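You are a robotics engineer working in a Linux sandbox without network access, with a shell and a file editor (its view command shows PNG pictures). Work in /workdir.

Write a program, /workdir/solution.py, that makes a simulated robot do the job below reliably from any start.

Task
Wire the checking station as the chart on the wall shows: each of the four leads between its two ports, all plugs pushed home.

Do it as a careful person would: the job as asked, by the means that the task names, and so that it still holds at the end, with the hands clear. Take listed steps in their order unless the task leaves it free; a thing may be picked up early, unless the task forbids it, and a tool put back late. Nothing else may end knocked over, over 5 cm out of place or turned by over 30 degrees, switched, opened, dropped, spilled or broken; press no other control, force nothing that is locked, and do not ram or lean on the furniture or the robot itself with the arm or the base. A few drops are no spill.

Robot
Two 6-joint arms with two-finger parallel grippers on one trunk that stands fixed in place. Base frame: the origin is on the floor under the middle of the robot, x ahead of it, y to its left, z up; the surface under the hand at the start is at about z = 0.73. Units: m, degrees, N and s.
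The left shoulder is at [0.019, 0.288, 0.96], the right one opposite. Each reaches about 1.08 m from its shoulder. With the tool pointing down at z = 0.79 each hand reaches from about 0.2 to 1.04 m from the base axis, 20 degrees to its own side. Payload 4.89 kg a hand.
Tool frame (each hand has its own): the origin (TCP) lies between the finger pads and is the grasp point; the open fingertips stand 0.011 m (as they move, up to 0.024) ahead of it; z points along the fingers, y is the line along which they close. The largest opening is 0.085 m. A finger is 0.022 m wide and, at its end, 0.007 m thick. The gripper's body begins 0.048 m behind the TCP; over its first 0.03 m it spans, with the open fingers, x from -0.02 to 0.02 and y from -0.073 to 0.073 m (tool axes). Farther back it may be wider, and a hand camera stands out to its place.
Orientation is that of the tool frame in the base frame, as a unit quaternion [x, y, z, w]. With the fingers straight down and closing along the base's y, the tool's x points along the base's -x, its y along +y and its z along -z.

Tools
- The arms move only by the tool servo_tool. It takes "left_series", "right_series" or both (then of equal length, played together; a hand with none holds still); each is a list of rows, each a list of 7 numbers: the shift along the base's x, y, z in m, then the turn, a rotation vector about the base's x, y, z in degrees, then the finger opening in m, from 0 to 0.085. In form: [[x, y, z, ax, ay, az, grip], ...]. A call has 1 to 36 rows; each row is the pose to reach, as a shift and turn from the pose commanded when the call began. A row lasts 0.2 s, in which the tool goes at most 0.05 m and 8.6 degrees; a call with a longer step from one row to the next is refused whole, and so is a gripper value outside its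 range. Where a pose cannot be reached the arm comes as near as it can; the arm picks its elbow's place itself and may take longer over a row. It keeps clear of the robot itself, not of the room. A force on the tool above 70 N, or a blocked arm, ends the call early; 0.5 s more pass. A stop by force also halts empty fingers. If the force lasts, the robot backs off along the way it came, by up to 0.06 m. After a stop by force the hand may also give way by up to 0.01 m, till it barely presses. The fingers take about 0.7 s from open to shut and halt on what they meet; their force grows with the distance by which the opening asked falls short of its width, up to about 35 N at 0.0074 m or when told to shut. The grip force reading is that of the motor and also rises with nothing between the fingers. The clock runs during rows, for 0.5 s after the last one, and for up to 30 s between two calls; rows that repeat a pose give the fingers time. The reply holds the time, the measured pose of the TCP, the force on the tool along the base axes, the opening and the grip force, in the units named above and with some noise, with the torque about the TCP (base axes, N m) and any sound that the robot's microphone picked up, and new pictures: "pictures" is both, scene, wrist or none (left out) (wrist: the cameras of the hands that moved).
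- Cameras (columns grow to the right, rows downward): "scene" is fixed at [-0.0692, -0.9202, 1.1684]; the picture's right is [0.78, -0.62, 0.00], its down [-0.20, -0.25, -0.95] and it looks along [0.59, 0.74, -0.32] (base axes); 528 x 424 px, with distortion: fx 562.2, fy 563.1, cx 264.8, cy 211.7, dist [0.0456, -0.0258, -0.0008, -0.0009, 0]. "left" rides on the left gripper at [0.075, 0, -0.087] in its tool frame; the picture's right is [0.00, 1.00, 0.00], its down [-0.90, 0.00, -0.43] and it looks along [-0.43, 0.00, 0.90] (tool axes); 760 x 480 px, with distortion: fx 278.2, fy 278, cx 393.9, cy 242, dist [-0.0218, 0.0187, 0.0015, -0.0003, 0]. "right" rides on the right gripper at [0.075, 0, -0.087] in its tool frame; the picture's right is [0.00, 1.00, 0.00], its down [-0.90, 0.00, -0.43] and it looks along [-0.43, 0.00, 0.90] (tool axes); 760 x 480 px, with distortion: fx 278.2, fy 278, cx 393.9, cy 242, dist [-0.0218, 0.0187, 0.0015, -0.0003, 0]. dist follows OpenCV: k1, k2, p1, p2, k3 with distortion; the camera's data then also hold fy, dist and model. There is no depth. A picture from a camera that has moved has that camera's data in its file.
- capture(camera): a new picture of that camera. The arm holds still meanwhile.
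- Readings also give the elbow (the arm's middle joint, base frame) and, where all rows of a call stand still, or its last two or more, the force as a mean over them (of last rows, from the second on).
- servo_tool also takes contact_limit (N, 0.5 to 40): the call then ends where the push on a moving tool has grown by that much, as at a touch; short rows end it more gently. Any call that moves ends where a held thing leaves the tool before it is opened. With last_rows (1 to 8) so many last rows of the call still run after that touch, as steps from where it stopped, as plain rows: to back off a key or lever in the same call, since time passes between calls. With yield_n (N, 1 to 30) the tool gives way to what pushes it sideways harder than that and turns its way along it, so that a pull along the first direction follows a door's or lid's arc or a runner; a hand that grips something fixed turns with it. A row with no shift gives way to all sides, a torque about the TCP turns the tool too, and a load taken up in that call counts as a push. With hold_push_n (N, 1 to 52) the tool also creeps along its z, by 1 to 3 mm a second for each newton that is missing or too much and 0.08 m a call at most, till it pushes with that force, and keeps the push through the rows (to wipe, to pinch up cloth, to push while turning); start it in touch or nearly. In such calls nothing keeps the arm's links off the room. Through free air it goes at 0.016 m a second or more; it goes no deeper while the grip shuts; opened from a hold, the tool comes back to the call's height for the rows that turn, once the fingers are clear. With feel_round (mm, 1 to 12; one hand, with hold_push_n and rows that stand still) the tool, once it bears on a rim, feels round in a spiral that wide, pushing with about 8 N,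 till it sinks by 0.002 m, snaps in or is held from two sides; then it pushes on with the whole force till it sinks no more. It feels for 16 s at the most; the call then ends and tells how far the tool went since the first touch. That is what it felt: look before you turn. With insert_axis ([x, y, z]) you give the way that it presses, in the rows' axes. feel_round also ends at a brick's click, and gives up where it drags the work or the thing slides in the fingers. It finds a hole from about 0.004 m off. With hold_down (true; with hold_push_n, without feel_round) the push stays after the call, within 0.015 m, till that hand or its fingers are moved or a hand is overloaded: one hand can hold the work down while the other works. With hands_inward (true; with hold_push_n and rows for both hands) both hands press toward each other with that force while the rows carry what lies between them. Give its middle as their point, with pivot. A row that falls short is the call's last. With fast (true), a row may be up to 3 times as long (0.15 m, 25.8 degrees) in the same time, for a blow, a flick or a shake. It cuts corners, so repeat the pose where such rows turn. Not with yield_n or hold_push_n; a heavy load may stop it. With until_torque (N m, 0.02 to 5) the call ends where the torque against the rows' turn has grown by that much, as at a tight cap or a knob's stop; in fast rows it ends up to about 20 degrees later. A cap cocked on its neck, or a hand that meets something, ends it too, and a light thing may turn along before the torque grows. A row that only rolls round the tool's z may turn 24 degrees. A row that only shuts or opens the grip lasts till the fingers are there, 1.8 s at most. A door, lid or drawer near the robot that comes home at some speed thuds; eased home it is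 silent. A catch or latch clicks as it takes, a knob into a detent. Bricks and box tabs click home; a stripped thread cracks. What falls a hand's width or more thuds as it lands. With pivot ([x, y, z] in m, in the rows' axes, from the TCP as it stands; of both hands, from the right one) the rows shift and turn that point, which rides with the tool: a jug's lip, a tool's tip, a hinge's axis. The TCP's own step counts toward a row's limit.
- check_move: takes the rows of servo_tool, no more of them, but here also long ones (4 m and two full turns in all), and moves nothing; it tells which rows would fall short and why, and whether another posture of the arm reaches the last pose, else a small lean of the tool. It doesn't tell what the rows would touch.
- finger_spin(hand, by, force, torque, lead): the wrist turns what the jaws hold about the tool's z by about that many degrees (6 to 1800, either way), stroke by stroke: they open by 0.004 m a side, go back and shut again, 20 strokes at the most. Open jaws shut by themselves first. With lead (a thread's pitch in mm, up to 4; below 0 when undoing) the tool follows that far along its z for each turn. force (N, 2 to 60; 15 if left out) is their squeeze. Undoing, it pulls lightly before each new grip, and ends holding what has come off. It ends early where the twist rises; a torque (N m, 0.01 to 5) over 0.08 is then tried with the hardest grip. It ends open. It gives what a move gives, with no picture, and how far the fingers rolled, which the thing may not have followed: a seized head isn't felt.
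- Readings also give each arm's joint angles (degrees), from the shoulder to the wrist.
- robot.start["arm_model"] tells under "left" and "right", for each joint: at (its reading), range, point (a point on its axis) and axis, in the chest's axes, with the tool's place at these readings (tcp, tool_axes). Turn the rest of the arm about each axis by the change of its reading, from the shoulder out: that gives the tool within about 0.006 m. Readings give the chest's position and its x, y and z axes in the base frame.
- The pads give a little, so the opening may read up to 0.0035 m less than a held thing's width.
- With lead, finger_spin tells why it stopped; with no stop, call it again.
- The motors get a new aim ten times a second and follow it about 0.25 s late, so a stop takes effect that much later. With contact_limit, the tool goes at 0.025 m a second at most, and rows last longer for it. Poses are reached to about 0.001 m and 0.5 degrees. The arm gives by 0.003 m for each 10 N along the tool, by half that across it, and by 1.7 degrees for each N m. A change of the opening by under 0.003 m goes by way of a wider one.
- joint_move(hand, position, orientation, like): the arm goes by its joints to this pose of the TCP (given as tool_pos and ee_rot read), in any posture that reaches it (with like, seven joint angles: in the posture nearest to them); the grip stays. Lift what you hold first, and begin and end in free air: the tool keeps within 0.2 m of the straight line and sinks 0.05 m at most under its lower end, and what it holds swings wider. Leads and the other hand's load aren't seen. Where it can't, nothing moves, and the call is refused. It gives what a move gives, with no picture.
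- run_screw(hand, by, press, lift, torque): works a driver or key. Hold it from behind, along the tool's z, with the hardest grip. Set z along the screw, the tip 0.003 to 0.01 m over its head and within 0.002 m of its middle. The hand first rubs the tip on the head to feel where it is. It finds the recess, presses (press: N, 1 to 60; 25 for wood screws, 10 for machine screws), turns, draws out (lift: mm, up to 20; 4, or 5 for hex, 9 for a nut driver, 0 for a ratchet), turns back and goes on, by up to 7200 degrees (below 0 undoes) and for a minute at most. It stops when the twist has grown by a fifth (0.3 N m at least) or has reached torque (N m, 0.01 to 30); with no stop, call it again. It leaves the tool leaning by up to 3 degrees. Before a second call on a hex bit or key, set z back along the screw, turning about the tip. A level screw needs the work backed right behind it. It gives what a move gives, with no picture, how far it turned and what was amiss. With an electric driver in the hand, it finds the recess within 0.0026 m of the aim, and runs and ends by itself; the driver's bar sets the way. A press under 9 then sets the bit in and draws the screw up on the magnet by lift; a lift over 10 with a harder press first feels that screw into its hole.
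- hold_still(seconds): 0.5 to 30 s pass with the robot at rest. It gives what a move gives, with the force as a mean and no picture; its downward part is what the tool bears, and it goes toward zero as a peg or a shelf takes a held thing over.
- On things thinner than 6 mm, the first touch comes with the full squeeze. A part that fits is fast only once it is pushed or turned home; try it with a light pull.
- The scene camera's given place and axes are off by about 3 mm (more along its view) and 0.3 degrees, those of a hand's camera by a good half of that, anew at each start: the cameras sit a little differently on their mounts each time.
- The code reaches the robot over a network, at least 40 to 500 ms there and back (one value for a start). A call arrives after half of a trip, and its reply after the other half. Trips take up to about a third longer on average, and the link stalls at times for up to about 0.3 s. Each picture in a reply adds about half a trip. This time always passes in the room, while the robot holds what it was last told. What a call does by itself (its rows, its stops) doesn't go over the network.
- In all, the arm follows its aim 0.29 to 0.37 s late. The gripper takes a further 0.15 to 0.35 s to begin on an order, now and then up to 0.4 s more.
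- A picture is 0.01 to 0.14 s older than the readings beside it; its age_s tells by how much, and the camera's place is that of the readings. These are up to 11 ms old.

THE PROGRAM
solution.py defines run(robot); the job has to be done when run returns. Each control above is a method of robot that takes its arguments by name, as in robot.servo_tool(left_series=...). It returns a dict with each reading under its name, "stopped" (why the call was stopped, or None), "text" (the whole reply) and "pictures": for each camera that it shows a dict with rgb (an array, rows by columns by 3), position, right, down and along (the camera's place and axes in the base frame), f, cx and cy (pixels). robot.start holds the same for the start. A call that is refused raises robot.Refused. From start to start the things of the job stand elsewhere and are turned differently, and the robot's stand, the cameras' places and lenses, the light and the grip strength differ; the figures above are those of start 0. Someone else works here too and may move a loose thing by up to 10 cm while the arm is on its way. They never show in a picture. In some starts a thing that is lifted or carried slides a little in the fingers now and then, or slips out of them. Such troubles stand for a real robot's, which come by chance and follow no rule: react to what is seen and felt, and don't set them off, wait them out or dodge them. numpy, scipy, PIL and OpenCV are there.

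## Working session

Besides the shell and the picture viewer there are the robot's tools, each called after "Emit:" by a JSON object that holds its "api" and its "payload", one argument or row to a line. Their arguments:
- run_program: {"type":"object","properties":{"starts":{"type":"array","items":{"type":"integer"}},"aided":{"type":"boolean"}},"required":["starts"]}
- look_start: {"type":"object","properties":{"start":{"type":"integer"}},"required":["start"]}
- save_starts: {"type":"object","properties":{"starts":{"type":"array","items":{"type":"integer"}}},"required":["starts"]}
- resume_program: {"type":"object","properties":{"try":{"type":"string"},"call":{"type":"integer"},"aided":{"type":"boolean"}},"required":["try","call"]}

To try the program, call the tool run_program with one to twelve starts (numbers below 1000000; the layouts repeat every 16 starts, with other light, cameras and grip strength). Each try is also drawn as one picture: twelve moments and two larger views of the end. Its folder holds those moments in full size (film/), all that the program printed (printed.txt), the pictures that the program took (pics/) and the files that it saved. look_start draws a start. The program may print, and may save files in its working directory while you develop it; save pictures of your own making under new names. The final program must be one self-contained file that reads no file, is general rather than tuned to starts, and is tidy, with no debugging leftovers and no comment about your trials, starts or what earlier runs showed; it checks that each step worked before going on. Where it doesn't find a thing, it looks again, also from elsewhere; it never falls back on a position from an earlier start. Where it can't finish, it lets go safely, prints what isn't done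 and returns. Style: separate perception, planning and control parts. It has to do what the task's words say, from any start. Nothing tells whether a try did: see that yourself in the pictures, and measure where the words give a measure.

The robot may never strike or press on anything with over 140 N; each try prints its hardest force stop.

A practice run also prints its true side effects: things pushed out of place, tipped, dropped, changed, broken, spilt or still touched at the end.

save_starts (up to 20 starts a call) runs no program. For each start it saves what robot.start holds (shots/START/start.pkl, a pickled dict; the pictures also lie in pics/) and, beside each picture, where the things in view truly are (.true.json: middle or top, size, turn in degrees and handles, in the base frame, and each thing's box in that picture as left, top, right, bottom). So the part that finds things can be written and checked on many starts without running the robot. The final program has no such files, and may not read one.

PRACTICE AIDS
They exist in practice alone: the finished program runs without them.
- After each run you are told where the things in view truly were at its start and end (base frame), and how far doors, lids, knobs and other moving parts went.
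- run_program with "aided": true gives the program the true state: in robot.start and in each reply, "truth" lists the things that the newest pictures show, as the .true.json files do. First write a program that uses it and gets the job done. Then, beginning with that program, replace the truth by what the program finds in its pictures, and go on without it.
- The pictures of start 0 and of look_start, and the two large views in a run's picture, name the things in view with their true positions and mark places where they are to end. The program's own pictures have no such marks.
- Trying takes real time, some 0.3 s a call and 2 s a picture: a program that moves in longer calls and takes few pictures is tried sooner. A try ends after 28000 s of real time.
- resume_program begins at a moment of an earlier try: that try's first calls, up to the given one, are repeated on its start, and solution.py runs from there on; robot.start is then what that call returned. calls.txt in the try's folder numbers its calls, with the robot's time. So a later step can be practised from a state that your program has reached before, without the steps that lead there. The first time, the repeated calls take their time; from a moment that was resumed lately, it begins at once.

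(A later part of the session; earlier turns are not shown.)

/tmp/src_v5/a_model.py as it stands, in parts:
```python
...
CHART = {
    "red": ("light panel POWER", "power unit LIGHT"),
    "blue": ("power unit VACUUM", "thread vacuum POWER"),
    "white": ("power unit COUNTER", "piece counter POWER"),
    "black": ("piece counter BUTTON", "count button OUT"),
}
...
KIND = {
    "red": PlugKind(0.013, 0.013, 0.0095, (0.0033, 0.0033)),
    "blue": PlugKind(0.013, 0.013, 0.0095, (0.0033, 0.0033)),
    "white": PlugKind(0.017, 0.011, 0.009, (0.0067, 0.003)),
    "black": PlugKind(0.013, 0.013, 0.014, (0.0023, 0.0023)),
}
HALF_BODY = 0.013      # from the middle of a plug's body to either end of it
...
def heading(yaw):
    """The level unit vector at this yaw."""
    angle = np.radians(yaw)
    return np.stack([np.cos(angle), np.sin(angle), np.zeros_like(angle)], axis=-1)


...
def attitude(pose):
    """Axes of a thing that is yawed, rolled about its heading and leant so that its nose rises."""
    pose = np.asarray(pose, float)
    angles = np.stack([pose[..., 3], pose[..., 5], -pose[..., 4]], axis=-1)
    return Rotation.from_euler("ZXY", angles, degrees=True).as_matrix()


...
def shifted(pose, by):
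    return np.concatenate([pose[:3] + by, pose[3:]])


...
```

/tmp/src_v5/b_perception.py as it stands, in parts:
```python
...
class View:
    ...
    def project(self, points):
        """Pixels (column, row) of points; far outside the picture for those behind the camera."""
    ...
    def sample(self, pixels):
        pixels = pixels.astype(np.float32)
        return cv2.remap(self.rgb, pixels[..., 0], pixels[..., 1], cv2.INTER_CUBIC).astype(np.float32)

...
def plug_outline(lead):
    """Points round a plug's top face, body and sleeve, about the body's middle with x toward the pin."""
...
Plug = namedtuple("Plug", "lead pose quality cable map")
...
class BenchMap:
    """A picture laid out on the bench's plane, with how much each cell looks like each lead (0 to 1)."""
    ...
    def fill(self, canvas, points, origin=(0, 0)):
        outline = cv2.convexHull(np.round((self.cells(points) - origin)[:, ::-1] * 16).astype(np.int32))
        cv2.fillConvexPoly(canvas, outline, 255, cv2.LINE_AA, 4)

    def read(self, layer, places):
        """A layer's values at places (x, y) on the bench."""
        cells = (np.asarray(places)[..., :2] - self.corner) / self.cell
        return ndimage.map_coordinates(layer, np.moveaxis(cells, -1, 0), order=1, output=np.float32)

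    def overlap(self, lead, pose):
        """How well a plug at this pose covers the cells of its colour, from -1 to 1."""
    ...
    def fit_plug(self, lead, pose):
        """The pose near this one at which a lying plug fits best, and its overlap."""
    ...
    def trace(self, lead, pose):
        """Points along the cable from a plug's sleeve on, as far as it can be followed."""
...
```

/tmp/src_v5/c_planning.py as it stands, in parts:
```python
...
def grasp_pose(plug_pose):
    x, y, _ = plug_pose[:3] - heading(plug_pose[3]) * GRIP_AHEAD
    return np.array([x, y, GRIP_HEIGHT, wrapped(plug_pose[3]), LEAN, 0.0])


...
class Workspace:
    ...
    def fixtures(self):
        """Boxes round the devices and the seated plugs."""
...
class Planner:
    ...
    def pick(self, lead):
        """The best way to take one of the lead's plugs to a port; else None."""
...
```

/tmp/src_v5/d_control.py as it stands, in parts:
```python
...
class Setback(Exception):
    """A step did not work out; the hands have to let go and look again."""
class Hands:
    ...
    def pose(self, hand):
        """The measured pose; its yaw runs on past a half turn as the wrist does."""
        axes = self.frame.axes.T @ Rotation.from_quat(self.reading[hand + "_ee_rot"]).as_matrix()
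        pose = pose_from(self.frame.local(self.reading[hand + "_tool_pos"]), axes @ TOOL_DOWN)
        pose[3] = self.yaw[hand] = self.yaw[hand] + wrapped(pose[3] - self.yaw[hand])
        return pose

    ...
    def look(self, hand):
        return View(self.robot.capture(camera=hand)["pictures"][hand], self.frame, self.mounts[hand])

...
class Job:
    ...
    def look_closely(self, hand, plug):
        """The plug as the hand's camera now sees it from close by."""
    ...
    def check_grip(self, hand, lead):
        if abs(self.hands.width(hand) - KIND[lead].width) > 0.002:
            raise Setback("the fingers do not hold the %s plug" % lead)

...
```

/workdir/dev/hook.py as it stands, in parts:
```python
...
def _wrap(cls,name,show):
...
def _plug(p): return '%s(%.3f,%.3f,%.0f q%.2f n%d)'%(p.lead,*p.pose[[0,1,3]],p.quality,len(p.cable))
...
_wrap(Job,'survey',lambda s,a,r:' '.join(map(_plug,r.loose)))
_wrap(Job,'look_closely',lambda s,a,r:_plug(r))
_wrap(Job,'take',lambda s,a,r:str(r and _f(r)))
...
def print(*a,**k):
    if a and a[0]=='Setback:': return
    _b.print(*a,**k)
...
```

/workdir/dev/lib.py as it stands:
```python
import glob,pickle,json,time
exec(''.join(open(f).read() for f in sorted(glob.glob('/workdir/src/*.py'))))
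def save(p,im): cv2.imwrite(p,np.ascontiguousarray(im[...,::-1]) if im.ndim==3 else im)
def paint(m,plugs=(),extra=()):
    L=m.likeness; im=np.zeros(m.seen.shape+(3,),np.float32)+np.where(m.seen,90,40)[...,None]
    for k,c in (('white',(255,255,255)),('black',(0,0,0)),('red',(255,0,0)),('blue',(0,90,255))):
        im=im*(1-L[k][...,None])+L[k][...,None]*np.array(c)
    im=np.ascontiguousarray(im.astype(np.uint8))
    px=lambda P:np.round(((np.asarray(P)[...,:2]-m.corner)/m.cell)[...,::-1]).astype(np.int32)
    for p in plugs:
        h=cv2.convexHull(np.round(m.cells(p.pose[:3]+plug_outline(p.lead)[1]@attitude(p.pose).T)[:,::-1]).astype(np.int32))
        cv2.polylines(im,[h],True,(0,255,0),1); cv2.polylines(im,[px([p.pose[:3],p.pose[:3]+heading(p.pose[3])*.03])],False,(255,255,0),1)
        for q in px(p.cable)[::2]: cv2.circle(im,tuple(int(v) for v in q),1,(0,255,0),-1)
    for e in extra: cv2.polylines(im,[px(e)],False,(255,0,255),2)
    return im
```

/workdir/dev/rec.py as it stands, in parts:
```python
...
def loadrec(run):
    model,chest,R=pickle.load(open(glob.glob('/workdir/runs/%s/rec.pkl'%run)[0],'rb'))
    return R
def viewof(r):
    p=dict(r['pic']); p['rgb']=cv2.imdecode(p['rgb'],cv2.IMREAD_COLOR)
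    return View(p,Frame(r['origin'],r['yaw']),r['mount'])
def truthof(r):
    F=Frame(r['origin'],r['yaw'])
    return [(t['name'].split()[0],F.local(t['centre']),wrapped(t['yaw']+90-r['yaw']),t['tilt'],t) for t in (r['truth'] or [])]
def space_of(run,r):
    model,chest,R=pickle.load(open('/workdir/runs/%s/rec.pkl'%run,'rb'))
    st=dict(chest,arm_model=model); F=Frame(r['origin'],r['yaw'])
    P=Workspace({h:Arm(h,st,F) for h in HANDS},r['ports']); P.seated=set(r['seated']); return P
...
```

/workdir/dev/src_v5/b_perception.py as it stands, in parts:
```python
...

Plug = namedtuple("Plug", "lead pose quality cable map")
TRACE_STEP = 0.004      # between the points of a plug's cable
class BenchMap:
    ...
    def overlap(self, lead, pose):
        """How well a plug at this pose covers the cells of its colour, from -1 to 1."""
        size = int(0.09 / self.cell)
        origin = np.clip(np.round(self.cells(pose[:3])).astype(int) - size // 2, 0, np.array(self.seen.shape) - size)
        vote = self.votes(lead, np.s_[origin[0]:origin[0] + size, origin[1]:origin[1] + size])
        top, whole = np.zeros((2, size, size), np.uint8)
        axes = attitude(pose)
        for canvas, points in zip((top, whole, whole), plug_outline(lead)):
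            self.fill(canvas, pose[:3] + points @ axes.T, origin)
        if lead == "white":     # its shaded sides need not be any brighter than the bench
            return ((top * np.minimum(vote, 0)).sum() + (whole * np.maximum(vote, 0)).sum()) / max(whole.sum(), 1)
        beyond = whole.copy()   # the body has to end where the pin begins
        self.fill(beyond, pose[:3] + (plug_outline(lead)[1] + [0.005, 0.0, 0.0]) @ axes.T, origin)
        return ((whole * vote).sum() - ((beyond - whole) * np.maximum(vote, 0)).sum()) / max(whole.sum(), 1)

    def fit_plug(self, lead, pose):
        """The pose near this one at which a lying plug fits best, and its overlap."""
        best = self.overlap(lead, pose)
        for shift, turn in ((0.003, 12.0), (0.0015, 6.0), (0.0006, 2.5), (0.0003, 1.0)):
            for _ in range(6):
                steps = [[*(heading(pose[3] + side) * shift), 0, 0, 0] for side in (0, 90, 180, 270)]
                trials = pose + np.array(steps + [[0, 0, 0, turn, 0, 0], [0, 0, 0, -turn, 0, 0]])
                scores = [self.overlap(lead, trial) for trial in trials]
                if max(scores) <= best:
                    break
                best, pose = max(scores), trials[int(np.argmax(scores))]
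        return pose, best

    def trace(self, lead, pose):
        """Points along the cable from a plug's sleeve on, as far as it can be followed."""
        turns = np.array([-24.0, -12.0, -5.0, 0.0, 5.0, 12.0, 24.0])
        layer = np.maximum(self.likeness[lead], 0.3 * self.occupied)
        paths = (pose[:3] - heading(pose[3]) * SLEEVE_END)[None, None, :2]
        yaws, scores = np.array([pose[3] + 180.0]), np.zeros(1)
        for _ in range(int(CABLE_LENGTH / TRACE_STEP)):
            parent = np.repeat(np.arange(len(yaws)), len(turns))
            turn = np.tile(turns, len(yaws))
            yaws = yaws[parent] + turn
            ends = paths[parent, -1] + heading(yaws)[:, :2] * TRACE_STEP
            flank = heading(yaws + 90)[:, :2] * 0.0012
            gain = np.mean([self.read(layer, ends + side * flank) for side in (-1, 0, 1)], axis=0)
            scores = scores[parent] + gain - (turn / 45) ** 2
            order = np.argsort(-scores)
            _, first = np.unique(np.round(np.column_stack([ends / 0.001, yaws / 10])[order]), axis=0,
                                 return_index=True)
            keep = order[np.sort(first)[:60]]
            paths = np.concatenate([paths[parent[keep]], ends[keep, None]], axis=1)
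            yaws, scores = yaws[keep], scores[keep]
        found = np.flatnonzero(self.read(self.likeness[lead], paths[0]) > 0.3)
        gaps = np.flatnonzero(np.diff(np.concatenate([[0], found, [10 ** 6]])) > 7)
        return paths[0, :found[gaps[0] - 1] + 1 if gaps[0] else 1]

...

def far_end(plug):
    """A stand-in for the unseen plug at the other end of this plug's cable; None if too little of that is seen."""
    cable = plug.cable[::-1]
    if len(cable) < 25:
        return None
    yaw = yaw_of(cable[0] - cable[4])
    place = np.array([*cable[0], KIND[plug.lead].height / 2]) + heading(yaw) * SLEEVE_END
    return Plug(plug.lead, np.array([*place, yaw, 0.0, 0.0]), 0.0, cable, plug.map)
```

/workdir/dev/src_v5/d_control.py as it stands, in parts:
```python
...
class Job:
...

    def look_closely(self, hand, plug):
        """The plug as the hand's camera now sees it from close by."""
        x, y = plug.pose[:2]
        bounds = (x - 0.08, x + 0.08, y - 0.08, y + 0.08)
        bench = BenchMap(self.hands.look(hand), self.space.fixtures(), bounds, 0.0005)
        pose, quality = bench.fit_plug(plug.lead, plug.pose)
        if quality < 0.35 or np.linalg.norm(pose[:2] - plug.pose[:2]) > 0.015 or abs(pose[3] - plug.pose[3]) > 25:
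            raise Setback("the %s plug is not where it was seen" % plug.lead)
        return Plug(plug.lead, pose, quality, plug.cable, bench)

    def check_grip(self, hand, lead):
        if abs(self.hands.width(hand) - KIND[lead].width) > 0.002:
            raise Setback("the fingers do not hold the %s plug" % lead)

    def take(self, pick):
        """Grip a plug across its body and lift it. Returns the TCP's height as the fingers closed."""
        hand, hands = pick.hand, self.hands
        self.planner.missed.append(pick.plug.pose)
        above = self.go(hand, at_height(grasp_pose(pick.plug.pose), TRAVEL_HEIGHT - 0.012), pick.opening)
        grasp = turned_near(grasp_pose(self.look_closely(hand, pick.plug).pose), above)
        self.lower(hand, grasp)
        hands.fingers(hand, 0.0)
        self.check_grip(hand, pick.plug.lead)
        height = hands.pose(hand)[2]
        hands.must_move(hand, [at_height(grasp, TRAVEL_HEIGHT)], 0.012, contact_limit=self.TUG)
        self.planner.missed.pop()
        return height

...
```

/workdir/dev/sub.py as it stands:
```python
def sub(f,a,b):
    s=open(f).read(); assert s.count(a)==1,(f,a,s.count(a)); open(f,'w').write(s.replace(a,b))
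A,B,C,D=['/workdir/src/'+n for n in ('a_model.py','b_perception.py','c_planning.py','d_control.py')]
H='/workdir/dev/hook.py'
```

View /tmp/a.png

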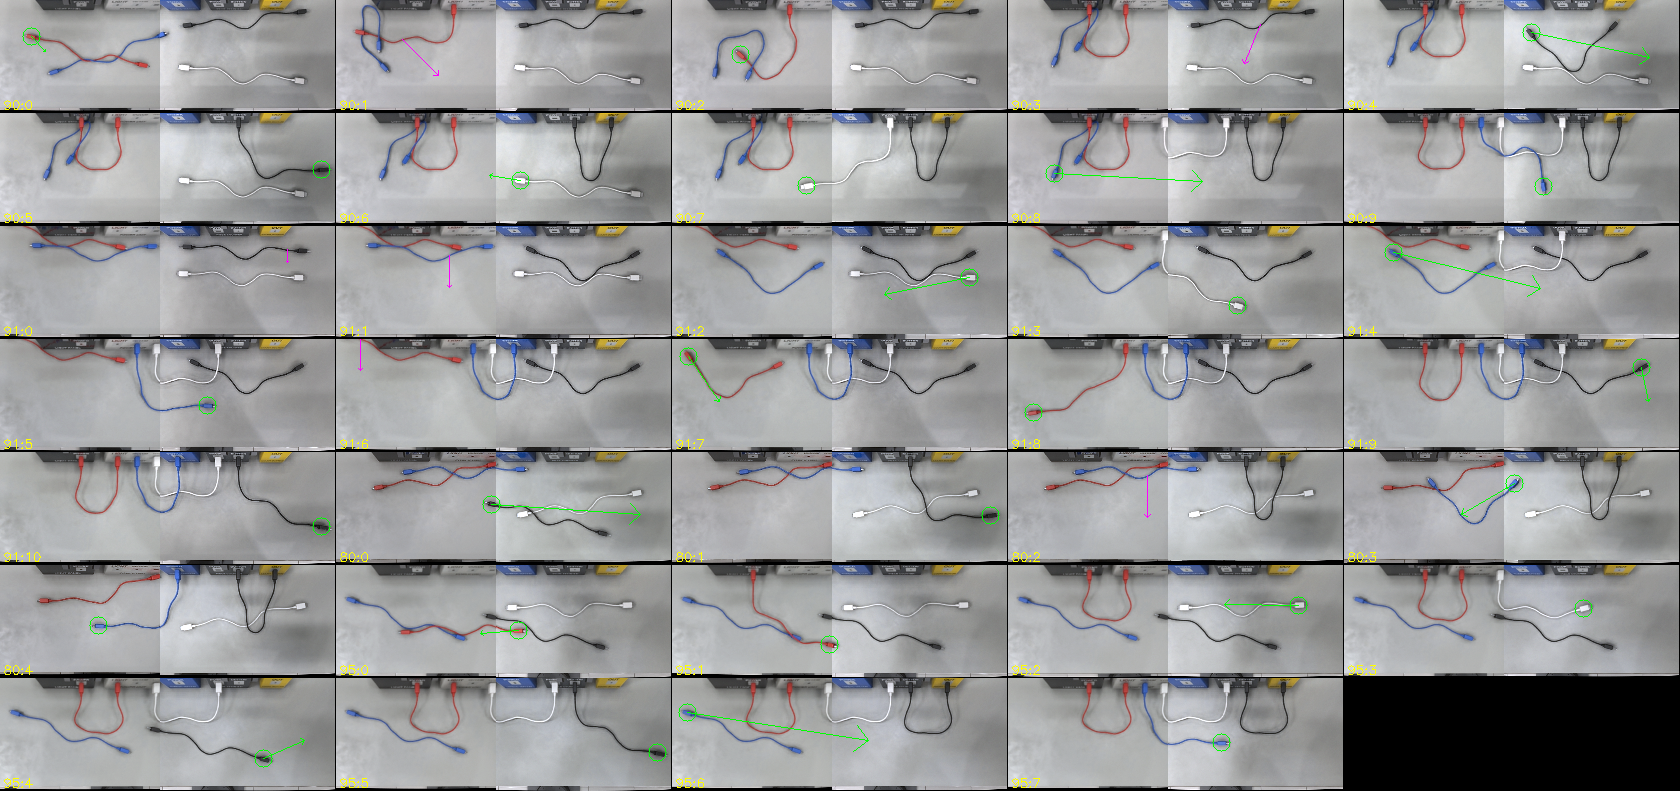

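View /workdir/runs/017_start90/film.png

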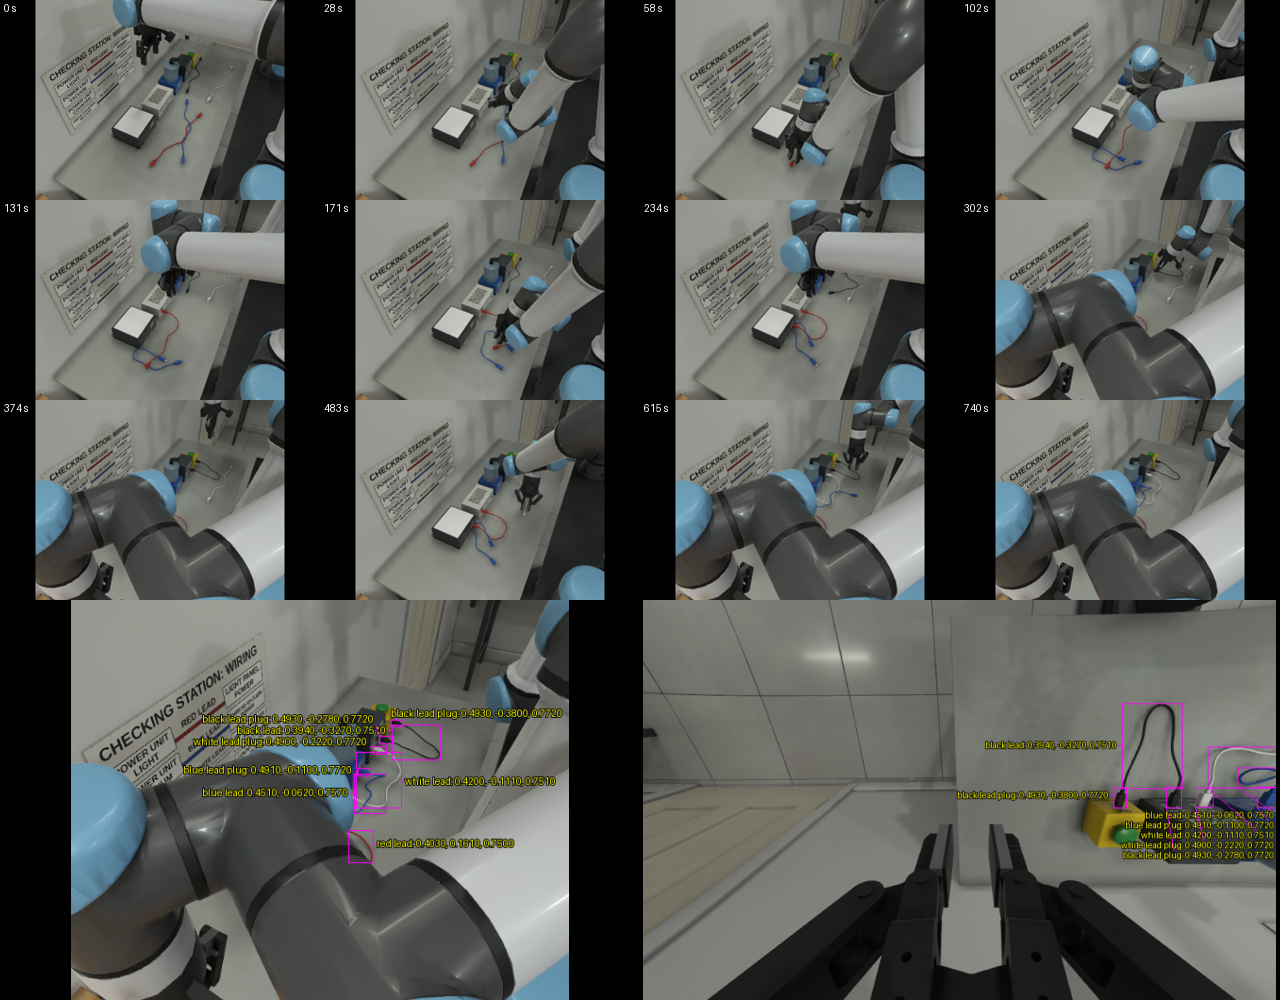

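```bash
cd /workdir; cat > dev/held.py <<'E'
import sys,re,glob,numpy as np
rows=[]
for f in sorted(sum((glob.glob('/workdir/runs/%s/log.txt'%a) for a in sys.argv[1:]),[])):
    L=open(f).read().split('\n'); kind=''
    for i,l in enumerate(L):
        if l.startswith('next_step'): kind=l.split()[2][0]
        if '_push2' in l and 'truth' in L[i+1]:
            m=re.search(r'truth (\w+) +ahead (\S+) side (\S+) above (\S+) yaw (\S+) tilt (\S+)',L[i+1]); rows.append((f[14:-8],l.split()[0],kind,m[1],*map(float,m.groups()[1:])))
for k in 'LP':
    for w in (0,1):
        a=np.array([r[4:] for r in rows if r[2]==k and (r[3]=='white')==w]); print(k,'white' if w else 'round',len(a),'mean',a.mean(0).round(1),'sd',a.std(0).round(1))
for r in rows:
    if abs(r[4]-11.5)>2.2 or abs(r[6]+(22.3 if r[3]=='white' else 21.4))>1.5 or abs(r[8]-90)>4 or abs(r[5])>1: print(r)
E
python3 dev/held.py '017_*'; n=$(grep -n feel_round runs/017_start82/log.txt | head -1 | cut -d: -f1); sed -n "$((n-16)),$((n+8))p" runs/017_start82/log.txt | cut -c1-210
```

```text
   #171 t507 r [-0.1835, -0.0471, 0.0279] [-84.7, 25.3, 0.1] F[0.2, 1.4, -0.7] w0.0247 {'contact_limit': 4}  
   #172 t509 r [-0.1835, -0.0471, 0.028] [-84.7, 25.3, 0.1] F[-0.0, -0.1, 0.2] w0.0136   
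   #173 t512 r [-0.1824, -0.0477, 0.0875] [-85.2, 25.0, -0.4] F[0.1, -0.0, -0.6] w0.0136 {'contact_limit': 6.0}  
take (0.1s) 0.028
   #174 t529 r [-0.1984, 0.1897, 0.409] [-85.7, 24.7, -0.1] F[0.2, -0.4, 0.9] w0.0127 {'contact_limit': 6.0}  
   #175 t542 r [-0.1725, -0.0344, 0.44] [39.8, 25.4, 0.1] F[0.1, -0.9, -0.7] w0.0133 {'contact_limit': 6.0}  
   #176 t556 r [-0.1233, 0.0547, 0.2568] [74.8, 24.9, 0.2] F[0.9, 0.2, -0.6] w0.0129 {'contact_limit': 6.0}  
   #177 t563 r [-0.0803, 0.1027, 0.12] [37.8, 25.0, -0.1] F[-0.6, -0.3, -0.4] w0.0129 {'contact_limit': 6.0}  
   #178 t566 r [-0.0486, 0.1011, 0.088] [-0.1, 25.0, 0.1] F[-0.9, -0.4, 0.2] w0.0130 {'contact_limit': 6.0}  
   #179 t568 r [-0.0479, 0.1023, 0.0636] [-0.1, 25.0, 0.1] F[-0.5, -0.3, -0.4] w0.0130 {'contact_limit': 6.0}  
   #180 t569 r [-0.0478, 0.1023, 0.0636] [-0.1, 25.0, 0.1] F[0.1, 0.5, -0.6] w0.0130   
   #181 t570 r [-0.049, 0.1023, 0.0633] [0.1, 25.0, -0.5] F[0.4, -0.3, -0.2] w0.0127   
   #182 t572 r [-0.049, 0.1021, 0.0632] [0.2, 25.2, -0.0] F[-0.6, -0.2, 0.0] w0.0127   
   #183 look 39 right _push2
      truth black ahead 14.3 side 0.0 above -21.8 yaw -0 tilt 94 [0.763, 0.78]
   #184 t576 r [-0.0276, 0.1019, 0.0623] [0.3, 24.7, 0.4] F[4.0, 0.4, -1.6] w0.0127 {'contact_limit': 17} stopped in row 15 (right hand): the force on the tool changed by as much as was asked; the commanded pos
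   #185 t584 r [-0.0248, 0.1017, 0.0641] [2.0, 22.2, -1.3] F[-8.2, 1.1, -0.5] w0.0127 {'hold_push_n': 16, 'feel_round': 5} stopped in row 4 (right hand): it sank and bears again, or is held from two sides; the 
   #186 t586 r [-0.0249, 0.1017, 0.064] [2.0, 22.2, -1.3] F[-0.2, 0.1, 0.2] w0.0248   
   #187 t587 r [-0.0251, 0.1017, 0.0628] [-0.1, 24.8, -0.2] F[0.2, -0.2, 0.3] w0.0248 {'contact_limit': 6.0}  
   #188 t588 r [-0.0251, 0.1013, 0.0635] [-0.1, 25.0, 0.1] F[-0.3, 0.4, -0.5] w0.0248   
   #189 t590 r [-0.0256, 0.1029, 0.0638] [0.3, 25.0, 0.1] F[-0.4, 0.1, -0.9] w0.0248   
   #190 t591 r [-0.0262, 0.102, 0.063] [-0.2, 25.4, 0.0] F[0.8, 0.1, 1.1] w0.0248   
   #191 t593 r [-0.0262, 0.1021, 0.063] [-0.0, 25.4, 0.0] F[-0.0, 0.5, 0.1] w0.0135   
   #192 t594 r [-0.0256, 0.1021, 0.0632] [-0.0, 24.6, 0.0] F[0.1, 0.1, 0.1] w0.0135 {'contact_limit': 17} stopped in row 5 (right hand): the force on the tool changed by as much as was asked; the commanded pose
press_home (0.0s) went 0.0006Traceback (most recent call last):
  File "/workdir/dev/held.py", line 8, in <module>
    m=re.search(r'truth (\w+) +ahead (\S+) side (\S+) above (\S+) yaw (\S+) tilt (\S+)',L[i+1]); rows.append((f[14:-8],l.split()[0],kind,m[1],*map(float,m.groups()[1:])))
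                                                                                                                                         ~^^^
TypeError: 'NoneType' object is not subscriptable
```

```bash
cd /workdir; sed -i "s/m=re.search(r'truth (\\\\w+) +ahead/m=re.search(r'truth (\\\\w+).*? ahead/" dev/held.py; python3 dev/held.py '017_*' '016_*'; grep -h -o 'heard: [a-z, ]*' runs/017_*/log.txt | sort | uniq -c; cat dev/pics.py
```

```text
L round 30 mean [ 12.    0.  -21.2  -6.   90.4] sd [ 1.6  0.3  0.9 32.3  1.6]
L white 10 mean [ 10.6  -0.2 -22.5   0.1  91.1] sd [1.1 0.3 0.9 0.3 1.8]
P round 32 mean [ 12.2   0.1 -21.3  -0.1  90.2] sd [ 2.2  0.3  0.8 44.9  1.2]
P white 10 mean [ 10.2  -0.  -22.4   0.   90. ] sd [2.2 0.3 0.5 0.6 0.4]
('016_start73', '#65', '', 'black', 14.6, 0.0, -20.1, -0.0, 90.0)
('016_start73', '#136', '', 'white', 11.3, 0.2, -21.6, -0.0, 96.0)
('016_start73', '#157', '', 'white', 9.0, -0.4, -22.0, -0.0, 90.0)
('016_start73', '#182', '', 'blue', 9.2, -0.5, -20.7, 0.0, 99.0)
('016_start77', '#41', '', 'black', 13.9, -0.0, -21.7, -0.0, 90.0)
('016_start77', '#60', '', 'black', 13.9, -0.2, -20.7, -0.0, 90.0)
('016_start77', '#106', '', 'red', 13.9, 0.4, -20.7, 0.0, 90.0)
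('016_start77', '#177', '', 'blue', 9.2, 0.2, -19.7, -0.0, 90.0)
('016_start78', '#41', '', 'black', 15.4, 0.4, -20.3, -0.0, 90.0)
('016_start78', '#61', '', 'black', 15.3, 0.3, -21.4, -0.0, 90.0)
('016_start78', '#173', '', 'white', 6.9, -0.6, -21.2, -0.0, 90.0)
('017_start80', '#38', 'L', 'black', 14.8, 0.3, -21.7, 0.0, 92.0)
('017_start80', '#196', 'P', 'white', 8.6, -0.1, -22.6, -0.0, 89.0)
('017_start82', '#83', 'L', 'blue', 11.2, 0.2, -22.7, -0.0, 97.0)
('017_start82', '#183', 'L', 'black', 14.3, 0.0, -21.8, -0.0, 94.0)
('017_start83', '#50', 'L', 'red', 10.8, -0.4, -19.7, -0.0, 90.0)
('017_start83', '#102', 'L', 'white', 11.2, -0.2, -24.0, 1.0, 90.0)
('017_start84', '#71', 'P', 'black', 14.1, -0.3, -21.5, -0.0, 90.0)
('017_start87', '#95', 'L', 'black', 13.9, 0.5, -23.4, -0.0, 90.0)
('017_start87', '#113', 'P', 'black', 14.8, 0.2, -20.7, -0.0, 90.0)
('017_start87', '#156', 'P', 'blue', 11.5, -0.1, -22.5, 0.0, 95.0)
('017_start88', '#97', 'L', 'black', 14.0, -0.0, -21.2, 0.0, 90.0)
('017_start88', '#117', 'P', 'black', 14.7, 0.3, -22.5, -0.0, 90.0)
('017_start90', '#209', 'P', 'blue', 9.1, 0.5, -21.4, -180.0, 90.0)
('017_start90', '#241', 'P', 'blue', 16.1, -0.3, -22.1, 179.0, 90.0)
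('017_start91', '#68', 'L', 'white', 8.7, -0.6, -22.1, -0.0, 90.0)
('017_start91', '#87', 'P', 'white', 4.7, 0.3, -21.4, -0.0, 90.0)
('017_start92', '#111', 'P', 'black', 15.0, -0.2, -20.3, 0.0, 90.0)
('017_start92', '#135', 'L', 'white', 8.9, -0.2, -21.7, -0.0, 90.0)
('017_start92', '#224', 'P', 'blue', 19.9, 0.3, -21.6, 1.0, 90.0)
('017_start95', '#60', 'P', 'red', 11.9, 0.2, -19.7, -1.0, 89.0)
('017_start95', '#82', 'L', 'white', 11.1, 0.4, -21.6, 0.0, 95.0)
('017_start95', '#124', 'L', 'black', 16.4, -0.1, -23.1, -0.0, 92.0)
     80 heard: snap
# dev/pics.py run cols scale x0,y0,x1,y1 idx...
import sys
exec(open('/workdir/dev/rec.py').read())
R=loadrec(sys.argv[1]); cols=int(sys.argv[2]); sc=float(sys.argv[3]); x0,y0,x1,y1=map(int,sys.argv[4].split(','))
ims=[]
idx=[]
for a in sys.argv[5:]:
    idx+= [int(a)] if a.lstrip('-').isdigit() else [i for i,r in enumerate(R) if r['who']==a]
for i in idx:
    im=cv2.resize(viewof(R[i]).rgb[y0:y1,x0:x1],None,fx=sc,fy=sc,interpolation=cv2.INTER_CUBIC).copy()
    cv2.putText(im,str(i),(3,14),0,.5,(255,255,0),1); ims.append(im)
while len(ims)%cols: ims.append(ims[0]*0)
save('/tmp/a.png',np.vstack([np.hstack(ims[k:k+cols]) for k in range(0,len(ims),cols)]))
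```

```bash
cd /workdir; cat > dev/close.py <<'E'
import sys,re
exec(open('/workdir/dev/rec.py').read())
out=[]
for run in sorted(sum((glob.glob('/workdir/runs/'+a) for a in sys.argv[1:]),[])):
    run=run.split('/')[-1]; R=loadrec(run); L=open('/workdir/runs/%s/log.txt'%run).read()
    for i,r in enumerate(R):
        if r['who']=='look_closely' and i+1<len(R) and R[i+1]['who']=='_push2' and r['truth']:
            m=re.search(r'look %d \w+ look_closely\n(?:.*\n)?look_closely \S+ (\w+)\((.*?),(.*?),(.*?) q(\S+)'%i,L); p=np.array([float(m[2]),float(m[3]),0]); u=heading(float(m[4]))
            t=min(truthof(r),key=lambda t:np.linalg.norm(t[1]-p)); h=R[i+1]
            th=min(truthof(h),key=lambda t:np.linalg.norm(t[1]-h['pose'][:3])); held=(th[1]-h['pose'][:3])[0]*1e3-11.5
            out.append((run,i,m[1],round(float((t[1]-p)@u*1e3),1),round(float(held),1),float(m[5])))
a=np.array([o[3:5] for o in out]); print(len(a),'corr',np.corrcoef(a.T)[0,1].round(2),'diff',(a[:,1]-a[:,0]).mean().round(1),(a[:,1]-a[:,0]).std().round(1))
for l in CHART: print(l,np.mean([o[3] for o in out if o[2]==l]).round(1),np.std([o[3] for o in out if o[2]==l]).round(1))
for o in out:
    if abs(o[4])>3.6 or abs(o[3]-o[4])>2: print(o)
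E
python3 dev/close.py '016_*' '017_*'
```

```text
104 corr 0.87 diff 0.0 0.9
red -0.3 0.8
blue -0.4 0.9
white -1.2 1.7
black 2.2 0.8
('016_start78', 11, 'black', 3.7, 3.9, 0.87)
('016_start78', 15, 'black', 3.7, 3.8, 0.87)
('016_start78', 22, 'red', 0.4, -2.0, 0.85)
('016_start78', 40, 'white', -4.6, -4.6, 0.83)
('017_start83', 31, 'blue', 0.8, -1.4, 0.88)
('017_start91', 19, 'white', -7.3, -6.8, 0.84)
('017_start92', 41, 'blue', 1.0, -1.3, 0.82)
('017_start95', 27, 'black', 3.0, 4.9, 0.94)
```

```bash
cd /workdir; grep -h 'SETBACK in look_closely' runs/*/log.txt | sort | uniq -c; cat > dev/fitclose.py <<'E'
# refit all close looks with the present code; errors against the truth
import sys,re
from multiprocessing import Pool
exec(open('/workdir/dev/rec.py').read())
def one(run):
    out=[]; R=loadrec(run); S=None
    for i,r in enumerate(R):
        if r['who']=='look_closely' and r['truth'] and r['step'][1] in LEADS:
            S=S or space_of(run,r); S.seated=set(r['seated']); lead,p0=r['step'][1:3]; x,y=p0[:2]
            b=BenchMap(viewof(r),S.fixtures(),(x-.08,x+.08,y-.08,y+.08),.0005); p,q=b.fit_plug(lead,p0); u=heading(p[3])
            T=[t for t in truthof(r) if t[0]==lead]
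            if not T: continue
            t=min(T,key=lambda t:np.linalg.norm(t[1]-p[:3]))
            out.append((run,i,lead,round(float((t[1]-p[:3])@u*1e3),1),round(float(np.cross(u,t[1]-p[:3])[2]*1e3),1),round(float((t[2]-p[3]+90)%180-90)),round(float(q),2),t[4]['foot_top_z']))
    return out
LEADS=sys.argv[1].split(',')
if __name__=='__main__':
    out=sum(Pool(2).map(one,[r.split('/')[-2] for a in sys.argv[2:] for r in sorted(glob.glob('/workdir/runs/%s/rec.pkl'%a))]),[])
    for l in LEADS:
        a=np.array([o[3:7] for o in out if o[2]==l]); print(l,len(a),'median',np.median(a,0),'sd',a.std(0).round(2))
        for o in out:
            if o[2]==l and (abs(o[3]-np.median(a[:,0]))>2.5 or abs(o[4])>2 or abs(o[5])>7 or o[6]<.5): print('  ',o)
E
export OMP_NUM_THREADS=1; python3 dev/fitclose.py white '011_*' '013_*' '016_*' '017_*'
cat > /tmp/e.py <<'E'
exec(open('dev/sub.py').read())
sub(B,'''        if lead == "white":     # its shaded sides need not be any brighter than the bench
            return ((top * np.minimum(vote, 0)).sum() + (whole * np.maximum(vote, 0)).sum()) / max(whole.sum(), 1)
        beyond = whole.copy()   # the body has to end where the pin begins
        self.fill(beyond, pose[:3] + (plug_outline(lead)[1] + [0.005, 0.0, 0.0]) @ axes.T, origin)
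        return ((whole * vote).sum() - ((beyond - whole) * np.maximum(vote, 0)).sum()) / max(whole.sum(), 1)
''','''        # The body's colour has to stop at its end. A white body is told from its sleeve better than from its
        # bright pin, and its shaded sides need not be any brighter than the bench.
        beyond, plain = whole.copy(), top if lead == "white" else whole
        self.fill(beyond, pose[:3] + (plug_outline(lead)[1] + [-0.005 if lead == "white" else 0.005, 0, 0]) @ axes.T,
                  origin)
        gain = (2.0 * whole - beyond) * np.maximum(vote, 0) + plain * np.minimum(vote, 0)
        return gain.sum() / max(whole.sum(), 1)
''')
E
python3 /tmp/e.py;  python3 dev/fitclose.py white '011_*' '013_*' '016_*' '017_*'
```

```text
      2 SETBACK in look_closely the blue plug is not where it was seen
     22 SETBACK in look_closely the white plug is not where it was seen
white 74 median [-0.4   0.05  0.    0.7 ] sd [1.45 0.8  0.93 0.16]
   ('011_start10', 31, 'white', -6.1, 1.1, 0, 0.79, [0.73, 0.741])
   ('011_start12', 18, 'white', 0.6, -0.8, -2, 0.26, [0.73, 0.741])
   ('011_start12', 39, 'white', 0.0, -0.4, -3, 0.46, [0.73, 0.741])
   ('011_start12', 43, 'white', 1.8, 1.3, 1, 0.48, [0.73, 0.741])
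   ('013_start35', 45, 'white', 1.8, -0.1, 2, -0.1, [0.73, 0.741])
   ('013_start35', 48, 'white', 2.0, 0.0, 0, -0.12, [0.73, 0.741])
   ('016_start78', 40, 'white', -4.6, 0.3, 0, 0.83, [0.73, 0.741])
   ('017_start91', 19, 'white', -7.3, -0.5, -1, 0.84, [0.73, 0.741])
   ('017_start95', 23, 'white', 1.4, 1.2, 1, 0.37, [0.73, 0.741])
white 74 median [-0.4  0.   0.   0.7] sd [1.44 0.79 0.88 0.16]
   ('011_start10', 31, 'white', -6.1, 1.1, 0, 0.79, [0.73, 0.741])
   ('011_start12', 18, 'white', 0.6, -0.8, -2, 0.26, [0.73, 0.741])
   ('011_start12', 39, 'white', 0.0, -0.4, -3, 0.46, [0.73, 0.741])
   ('011_start12', 43, 'white', 1.8, 1.3, 1, 0.48, [0.73, 0.741])
   ('013_start35', 45, 'white', 1.8, -0.1, 2, -0.1, [0.73, 0.741])
   ('013_start35', 48, 'white', 2.0, 0.0, 0, -0.12, [0.73, 0.741])
   ('016_start78', 40, 'white', -4.3, 0.3, 0, 0.83, [0.73, 0.741])
   ('017_start91', 19, 'white', -7.3, -0.5, -1, 0.84, [0.73, 0.741])
   ('017_start95', 23, 'white', 1.4, 1.2, 1, 0.37, [0.73, 0.741])
```

```bash
cd /workdir; cat > dev/closemap.py <<'E'
import sys
exec(open('/workdir/dev/rec.py').read())
ims=[]
for a in sys.argv[1:]:
    run,i=a.split(':'); R=loadrec(run); r=R[int(i)]; S=space_of(run,r); lead,p0=r['step'][1:3]; x,y=p0[:2]; v=viewof(r)
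    b=BenchMap(v,S.fixtures(),(x-.08,x+.08,y-.08,y+.08),.0005); p,q=b.fit_plug(lead,p0)
    X,Y=np.meshgrid(np.arange(x-.08,x+.08,.0005),np.arange(y-.08,y+.08,.0005),indexing='ij'); raw=v.sample(v.project(np.stack([X,Y,X*0+.003],-1))).clip(0,255).astype(np.uint8)
    im=np.vstack([raw[40:280,40:280],paint(b,[Plug(lead,p,q,np.zeros((0,2)),b)])[40:280,40:280]]).copy(); cv2.putText(im,'%s q%.2f'%(a[9:],q),(3,14),0,.5,(255,255,0),1); ims.append(im)
save('/tmp/a.png',np.hstack(ims))
E
python3 dev/closemap.py 011_start12:18 011_start12:39 013_start35:45 017_start95:23 017_start91:19 011_start10:31 016_start78:40
```

```text
(no output)
```

View /tmp/a.png

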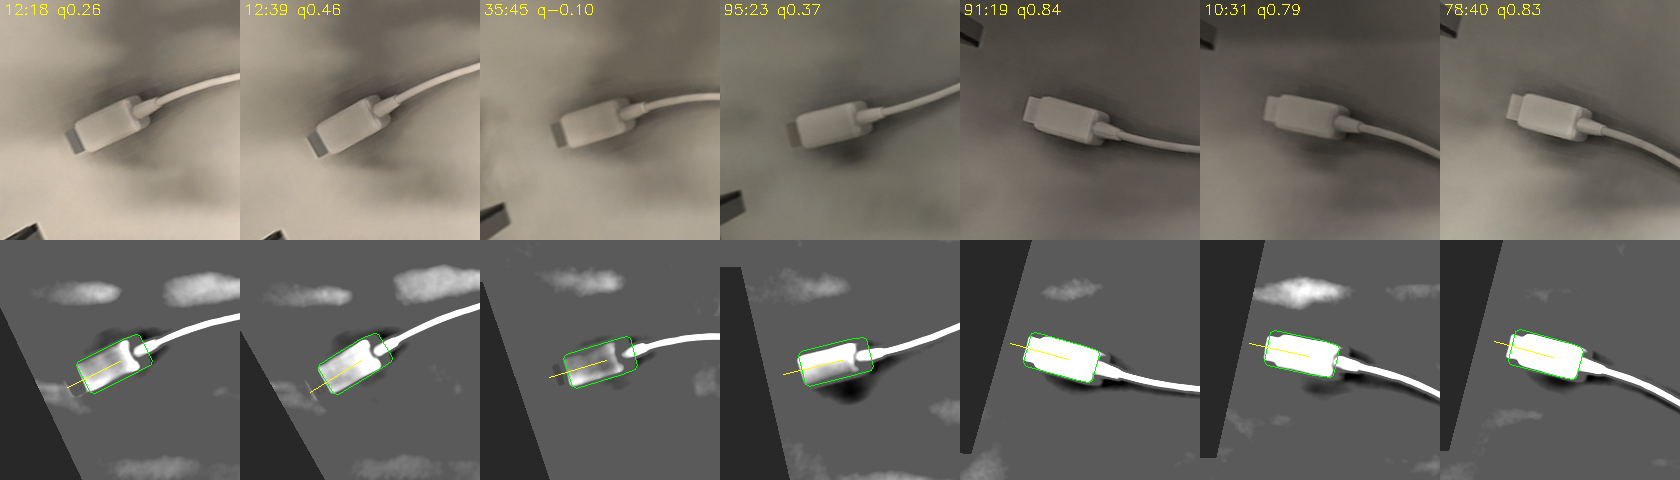

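```bash
cd /workdir; cp /tmp/src_v5/b_perception.py src/; cat > /tmp/w.py <<'E'
import sys
from multiprocessing import Pool
exec(open('/workdir/dev/rec.py').read())
def rim(lead):
    a,b,h=HALF_BODY-.0007,KIND[lead].width/2-.0005,KIND[lead].height/2
    pts=[(x,s*b,0,s) for s in (-1,1) for x in np.linspace(-a+.001,a-.001,13)]+[(s*a,y,s,0) for s in (-1,1) for y in np.linspace(-b+.001,b-.001,8)]
    p=np.array(pts); return np.column_stack([p[:,:2],np.full(len(p),h-.0005)]),np.column_stack([p[:,2:],np.zeros(len(p))])
def edge(view,grey,lead,pose,off,cap):
    p,n=rim(lead); P=pose[:3]+np.array([p-n*off,p+n*off])@attitude(pose).T; px=view.project(P)
    i,o=ndimage.map_coordinates(grey,[px[...,1],px[...,0]],order=1)
    return np.tanh((i-o)/cap).mean()
def climb(f,pose):
    best=f(pose)
    for shift,turn in ((0.003, 12.0), (0.0015, 6.0), (0.0006, 2.5), (0.0003, 1.0)):
        for _ in range(6):
            steps=[[*(heading(pose[3]+s)*shift),0,0,0] for s in (0,90,180,270)]; T=pose+np.array(steps+[[0,0,0,turn,0,0],[0,0,0,-turn,0,0]]); sc=[f(t) for t in T]
            if max(sc)<=best: break
            best,pose=max(sc),T[int(np.argmax(sc))]
    return pose,best
def one(run):
    out=[]; R=loadrec(run)
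    for i,r in enumerate(R):
        if r['who']=='look_closely' and r['truth'] and r['step'][1]=='white':
            lead,p0=r['step'][1:3]; v=viewof(r); grey=np.log(cv2.GaussianBlur(v.rgb.mean(axis=2),(0,0),.8)+1); T=[t for t in truthof(r) if t[0]==lead]
            if not T: continue
            t=min(T,key=lambda t:np.linalg.norm(t[1]-p0[:3])); row=[]
            def err(p,q): u=heading(p[3]); return [float((t[1]-p[:3])@u*1e3),float(np.cross(u,t[1]-p[:3])[2]*1e3),float((t[2]-p[3]+90)%180-90),q]
            row.append(err(p0,0))
            for off,cap in ((.0012,.1),(.0015,.2),(.002,.2)):
                row.append(err(*climb(lambda p:edge(v,grey,lead,p,off,cap),p0)))
            f=lambda p:edge(v,grey,lead,p,.0015,.2)
            row.append([0,0,0,max(climb(f,shifted(p0,heading(p0[3]+s)*.035))[1] for s in (90,-90,135,-135))])
            out.append((run,i,t[4]['foot_top_z'][1],row))
    return out
if __name__=='__main__':
    out=sum(Pool(2).map(one,[r.split('/')[-2] for a in sys.argv[1:] for r in sorted(glob.glob('/workdir/runs/%s/rec.pkl'%a))]),[])
    flat=[o for o in out if o[2]<.7425]; a=np.array([o[3] for o in flat]); print(len(out),len(flat)); np.set_printoptions(suppress=True,precision=2,linewidth=150)
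    for k in range(5): print(k,'med',np.median(a[:,k],0),'sd',a[:,k].std(0),'min',a[:,k].min(0),'max',a[:,k].max(0))
    print([(o[0],o[1],o[2],np.round(o[3][2],1).tolist()) for o in out if o[2]>=.7425])
E
export OMP_NUM_THREADS=1; python3 /tmp/w.py '011_*' '012_*' '013_*' '016_*' '017_*'
```

```text
118 101
0 med [-0.46 -0.01 -0.52  0.  ] sd [1.41 0.85 1.57 0.  ] min [-5.31 -1.72 -5.66  0.  ] max [1.46 2.22 2.86 0.  ]
1 med [ 0.23  0.02 -0.88  0.97] sd [0.94 0.73 1.95 0.03] min [-3.63 -1.73 -4.52  0.87] max [1.78 1.57 4.48 1.  ]
2 med [ 0.21  0.04 -0.9   0.91] sd [0.91 0.7  2.04 0.04] min [-3.62 -1.72 -3.95  0.78] max [1.66 1.44 4.66 0.96]
3 med [ 0.26 -0.   -0.9   0.94] sd [0.95 0.7  2.11 0.03] min [-3.62 -1.72 -4.41  0.84] max [1.76 1.49 5.48 0.97]
4 med [0.   0.   0.   0.29] sd [0.   0.   0.   0.09] min [0.   0.   0.   0.17] max [0.   0.   0.   0.54]
[('012_start23', 33, 0.75, [-4.8, -0.8, 1.1, 0.7]), ('012_start23', 36, 0.75, [-5.4, -1.2, 1.6, 0.7]), ('012_start23', 61, 0.748, [3.2, -0.1, 2.6, 0.7]), ('012_start23', 64, 0.748, [-3.1, 0.7, -0.9, 0.7]), ('012_start23', 77, 0.745, [-2.1, -0.6, 3.1, 0.9]), ('012_start23', 106, 0.751, [1.3, -2.4, -77.9, 0.1]), ('012_start23', 110, 0.751, [0.7, -2.3, -78.4, 0.2]), ('012_start23', 116, 0.752, [8.6, 4.4, 83.6, 0.2]), ('012_start23', 119, 0.752, [3.0, 3.4, 78.6, 0.2]), ('012_start23', 125, 0.751, [7.2, 3.3, 86.1, 0.3]), ('012_start23', 129, 0.751, [5.8, 3.3, 86.6, 0.3]), ('012_start23', 139, 0.758, [0.8, -3.2, 38.6, 0.3]), ('012_start23', 142, 0.758, [-10.0, 6.8, 24.6, 0.3]), ('012_start23', 145, 0.758, [-10.5, 6.6, 26.1, 0.3]), ('012_start23', 148, 0.758, [-10.2, 7.0, 25.6, 0.3]), ('012_start23', 151, 0.758, [-10.0, 7.1, 24.6, 0.3]), ('012_start29', 55, 0.744, [-0.2, 0.8, -4.3, 0.7])]
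```

```bash
cd /workdir; cat > /tmp/e.py <<'E'
exec(open('dev/sub.py').read())
s=open(B).read()
a=s.index("    def fit_plug(self, lead, pose):"); b=s.index("    def trace(self, lead, pose):")
s=s[:a]+'''    def fit_plug(self, lead, pose):
        """The pose near this one at which a lying plug fits best, and its overlap."""
        return best_near(pose, lambda trial: self.overlap(lead, trial))

'''+s[b:]
s=s.replace('''Plug = namedtuple("Plug",''','''def best_near(pose, score):
    """The level pose near this one that scores best, and its score."""
    best = score(pose)
    for shift, turn in ((0.003, 12.0), (0.0015, 6.0), (0.0006, 2.5), (0.0003, 1.0)):
        for _ in range(6):
            steps = [[*(heading(pose[3] + side) * shift), 0, 0, 0] for side in (0, 90, 180, 270)]
            trials = pose + np.array(steps + [[0, 0, 0, turn, 0, 0], [0, 0, 0, -turn, 0, 0]])
            scores = [score(trial) for trial in trials]
            if max(scores) <= best:
                break
            best, pose = max(scores), trials[int(np.argmax(scores))]
    return pose, best


Plug = namedtuple("Plug",''')
s=s.replace('''def far_end(plug):''','''def white_plug_near(view, pose):
    """The pose near this one at which the rim of the white plug's top face shows best, and how well (up to 1)."""
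    grey = np.log(cv2.GaussianBlur(view.rgb.mean(axis=2), (0, 0), 0.8) + 1.0)
    long, wide, top = HALF_BODY - 0.0007, KIND["white"].width / 2 - 0.0005, KIND["white"].height / 2 - 0.0005
    rim = np.array([[(x, side * (wide + out), top) for side in (-1, 1) for x in np.linspace(-0.9, 0.9, 13) * long]
                    + [(end * (long + out), y, top) for end in (-1, 1) for y in np.linspace(-0.9, 0.9, 8) * wide]
                    for out in (-0.0015, 0.0015)])

    def contrast(trial):
        pixels = view.project(trial[:3] + rim @ attitude(trial).T)
        inside, outside = ndimage.map_coordinates(grey, [pixels[..., 1], pixels[..., 0]], order=1)
        return np.tanh((inside - outside) / 0.2).mean()

    return best_near(pose, contrast)


def plug_up_close(view, plug, fixtures):
    """The pose of a plug in a picture taken from just over it; None if it does not lie where it was seen before.

    In the hand's shadow the white plug may be no brighter than the bench farther off, so it is known by its edges.
    """
    if plug.lead == "white":
        (pose, quality), least = white_plug_near(view, plug.pose), 0.6
    else:
        x, y = plug.pose[:2]
        bench = BenchMap(view, fixtures, (x - 0.08, x + 0.08, y - 0.08, y + 0.08), 0.0005)
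        (pose, quality), least = bench.fit_plug(plug.lead, plug.pose), 0.35
    moved = np.linalg.norm(pose[:2] - plug.pose[:2]) > 0.015 or abs(pose[3] - plug.pose[3]) > 25
    return None if moved or quality < least else pose


def far_end(plug):''')
open(B,'w').write(s)
s=open(D).read()
a=s.index("    def look_closely(self, hand, plug):"); b=s.index("    def check_grip(")
s=s[:a]+'''    def look_closely(self, hand, plug):
        pose = plug_up_close(self.hands.look(hand), plug, self.space.fixtures())
        if pose is None:
            raise Setback("the %s plug is not where it was seen" % plug.lead)
        return pose

'''+s[b:]
open(D,'w').write(s)
sub(D,"grasp_pose(self.look_closely(hand, pick.plug).pose)","grasp_pose(self.look_closely(hand, pick.plug))")
sub(H,"_wrap(Job,'look_closely',lambda s,a,r:_plug(r))","_wrap(Job,'look_closely',lambda s,a,r:_plug(a[1]._replace(pose=r)))")
E
python3 /tmp/e.py; grep -h '^survey' runs/01[1-7]*/log.txt | grep -o '[a-z]*([^)]*)' | awk -F'[( ]' '{q=substr($3,2); if (q>0) print $1, int(q*10)/10}' | sort | uniq -c | awk '{printf "%s %s:%s  ", $2,$3,$1}'; echo; grep -n 'def route' -A18 src/c_planning.py | head -8
```

```text
black 0:3  black 0.3:1  black 0.4:23  black 0.5:91  black 0.6:207  black 0.7:284  black 0.8:152  black 1:4  blue 0:16  blue 0.3:2  blue 0.4:11  blue 0.5:11  blue 0.6:62  blue 0.7:906  blue 0.8:124  blue 0.9:1  blue 1:1  red 0:16  red 0.4:6  red 0.5:1  red 0.6:36  red 0.7:618  red 0.8:186  red 0.9:3  white 0:9  white 0.3:19  white 0.4:19  white 0.5:25  white 0.6:323  white 0.7:505  white 0.8:14  white 0.9:7  
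219:    def route(self, hand, start, goal, opening, heights=(0.0, 0.13, 0.2, HIGH)):
220-        """Waypoints from the start to the goal that touch nothing, the lowest and most direct; else None."""
221-        ends = sorted((goal + [0, 0, 0, turn, 0, 0] for turn in (-360, 0, 360)), key=lambda end: abs(end[3] - start[3]))
222-        ends = [end for end in ends if abs(end[3]) < 270 and self.reaches(hand, end[None])[0]]
223-        margin = np.clip(0.9 * self.hand_clearance(np.array([start, goal]), opening).min(), 0.001, 0.012)
224-        for end in ends:
225-            for height in heights:
226-                up, over = at_height(start, max(start[2], height)), at_height(end, max(end[2], height))
```

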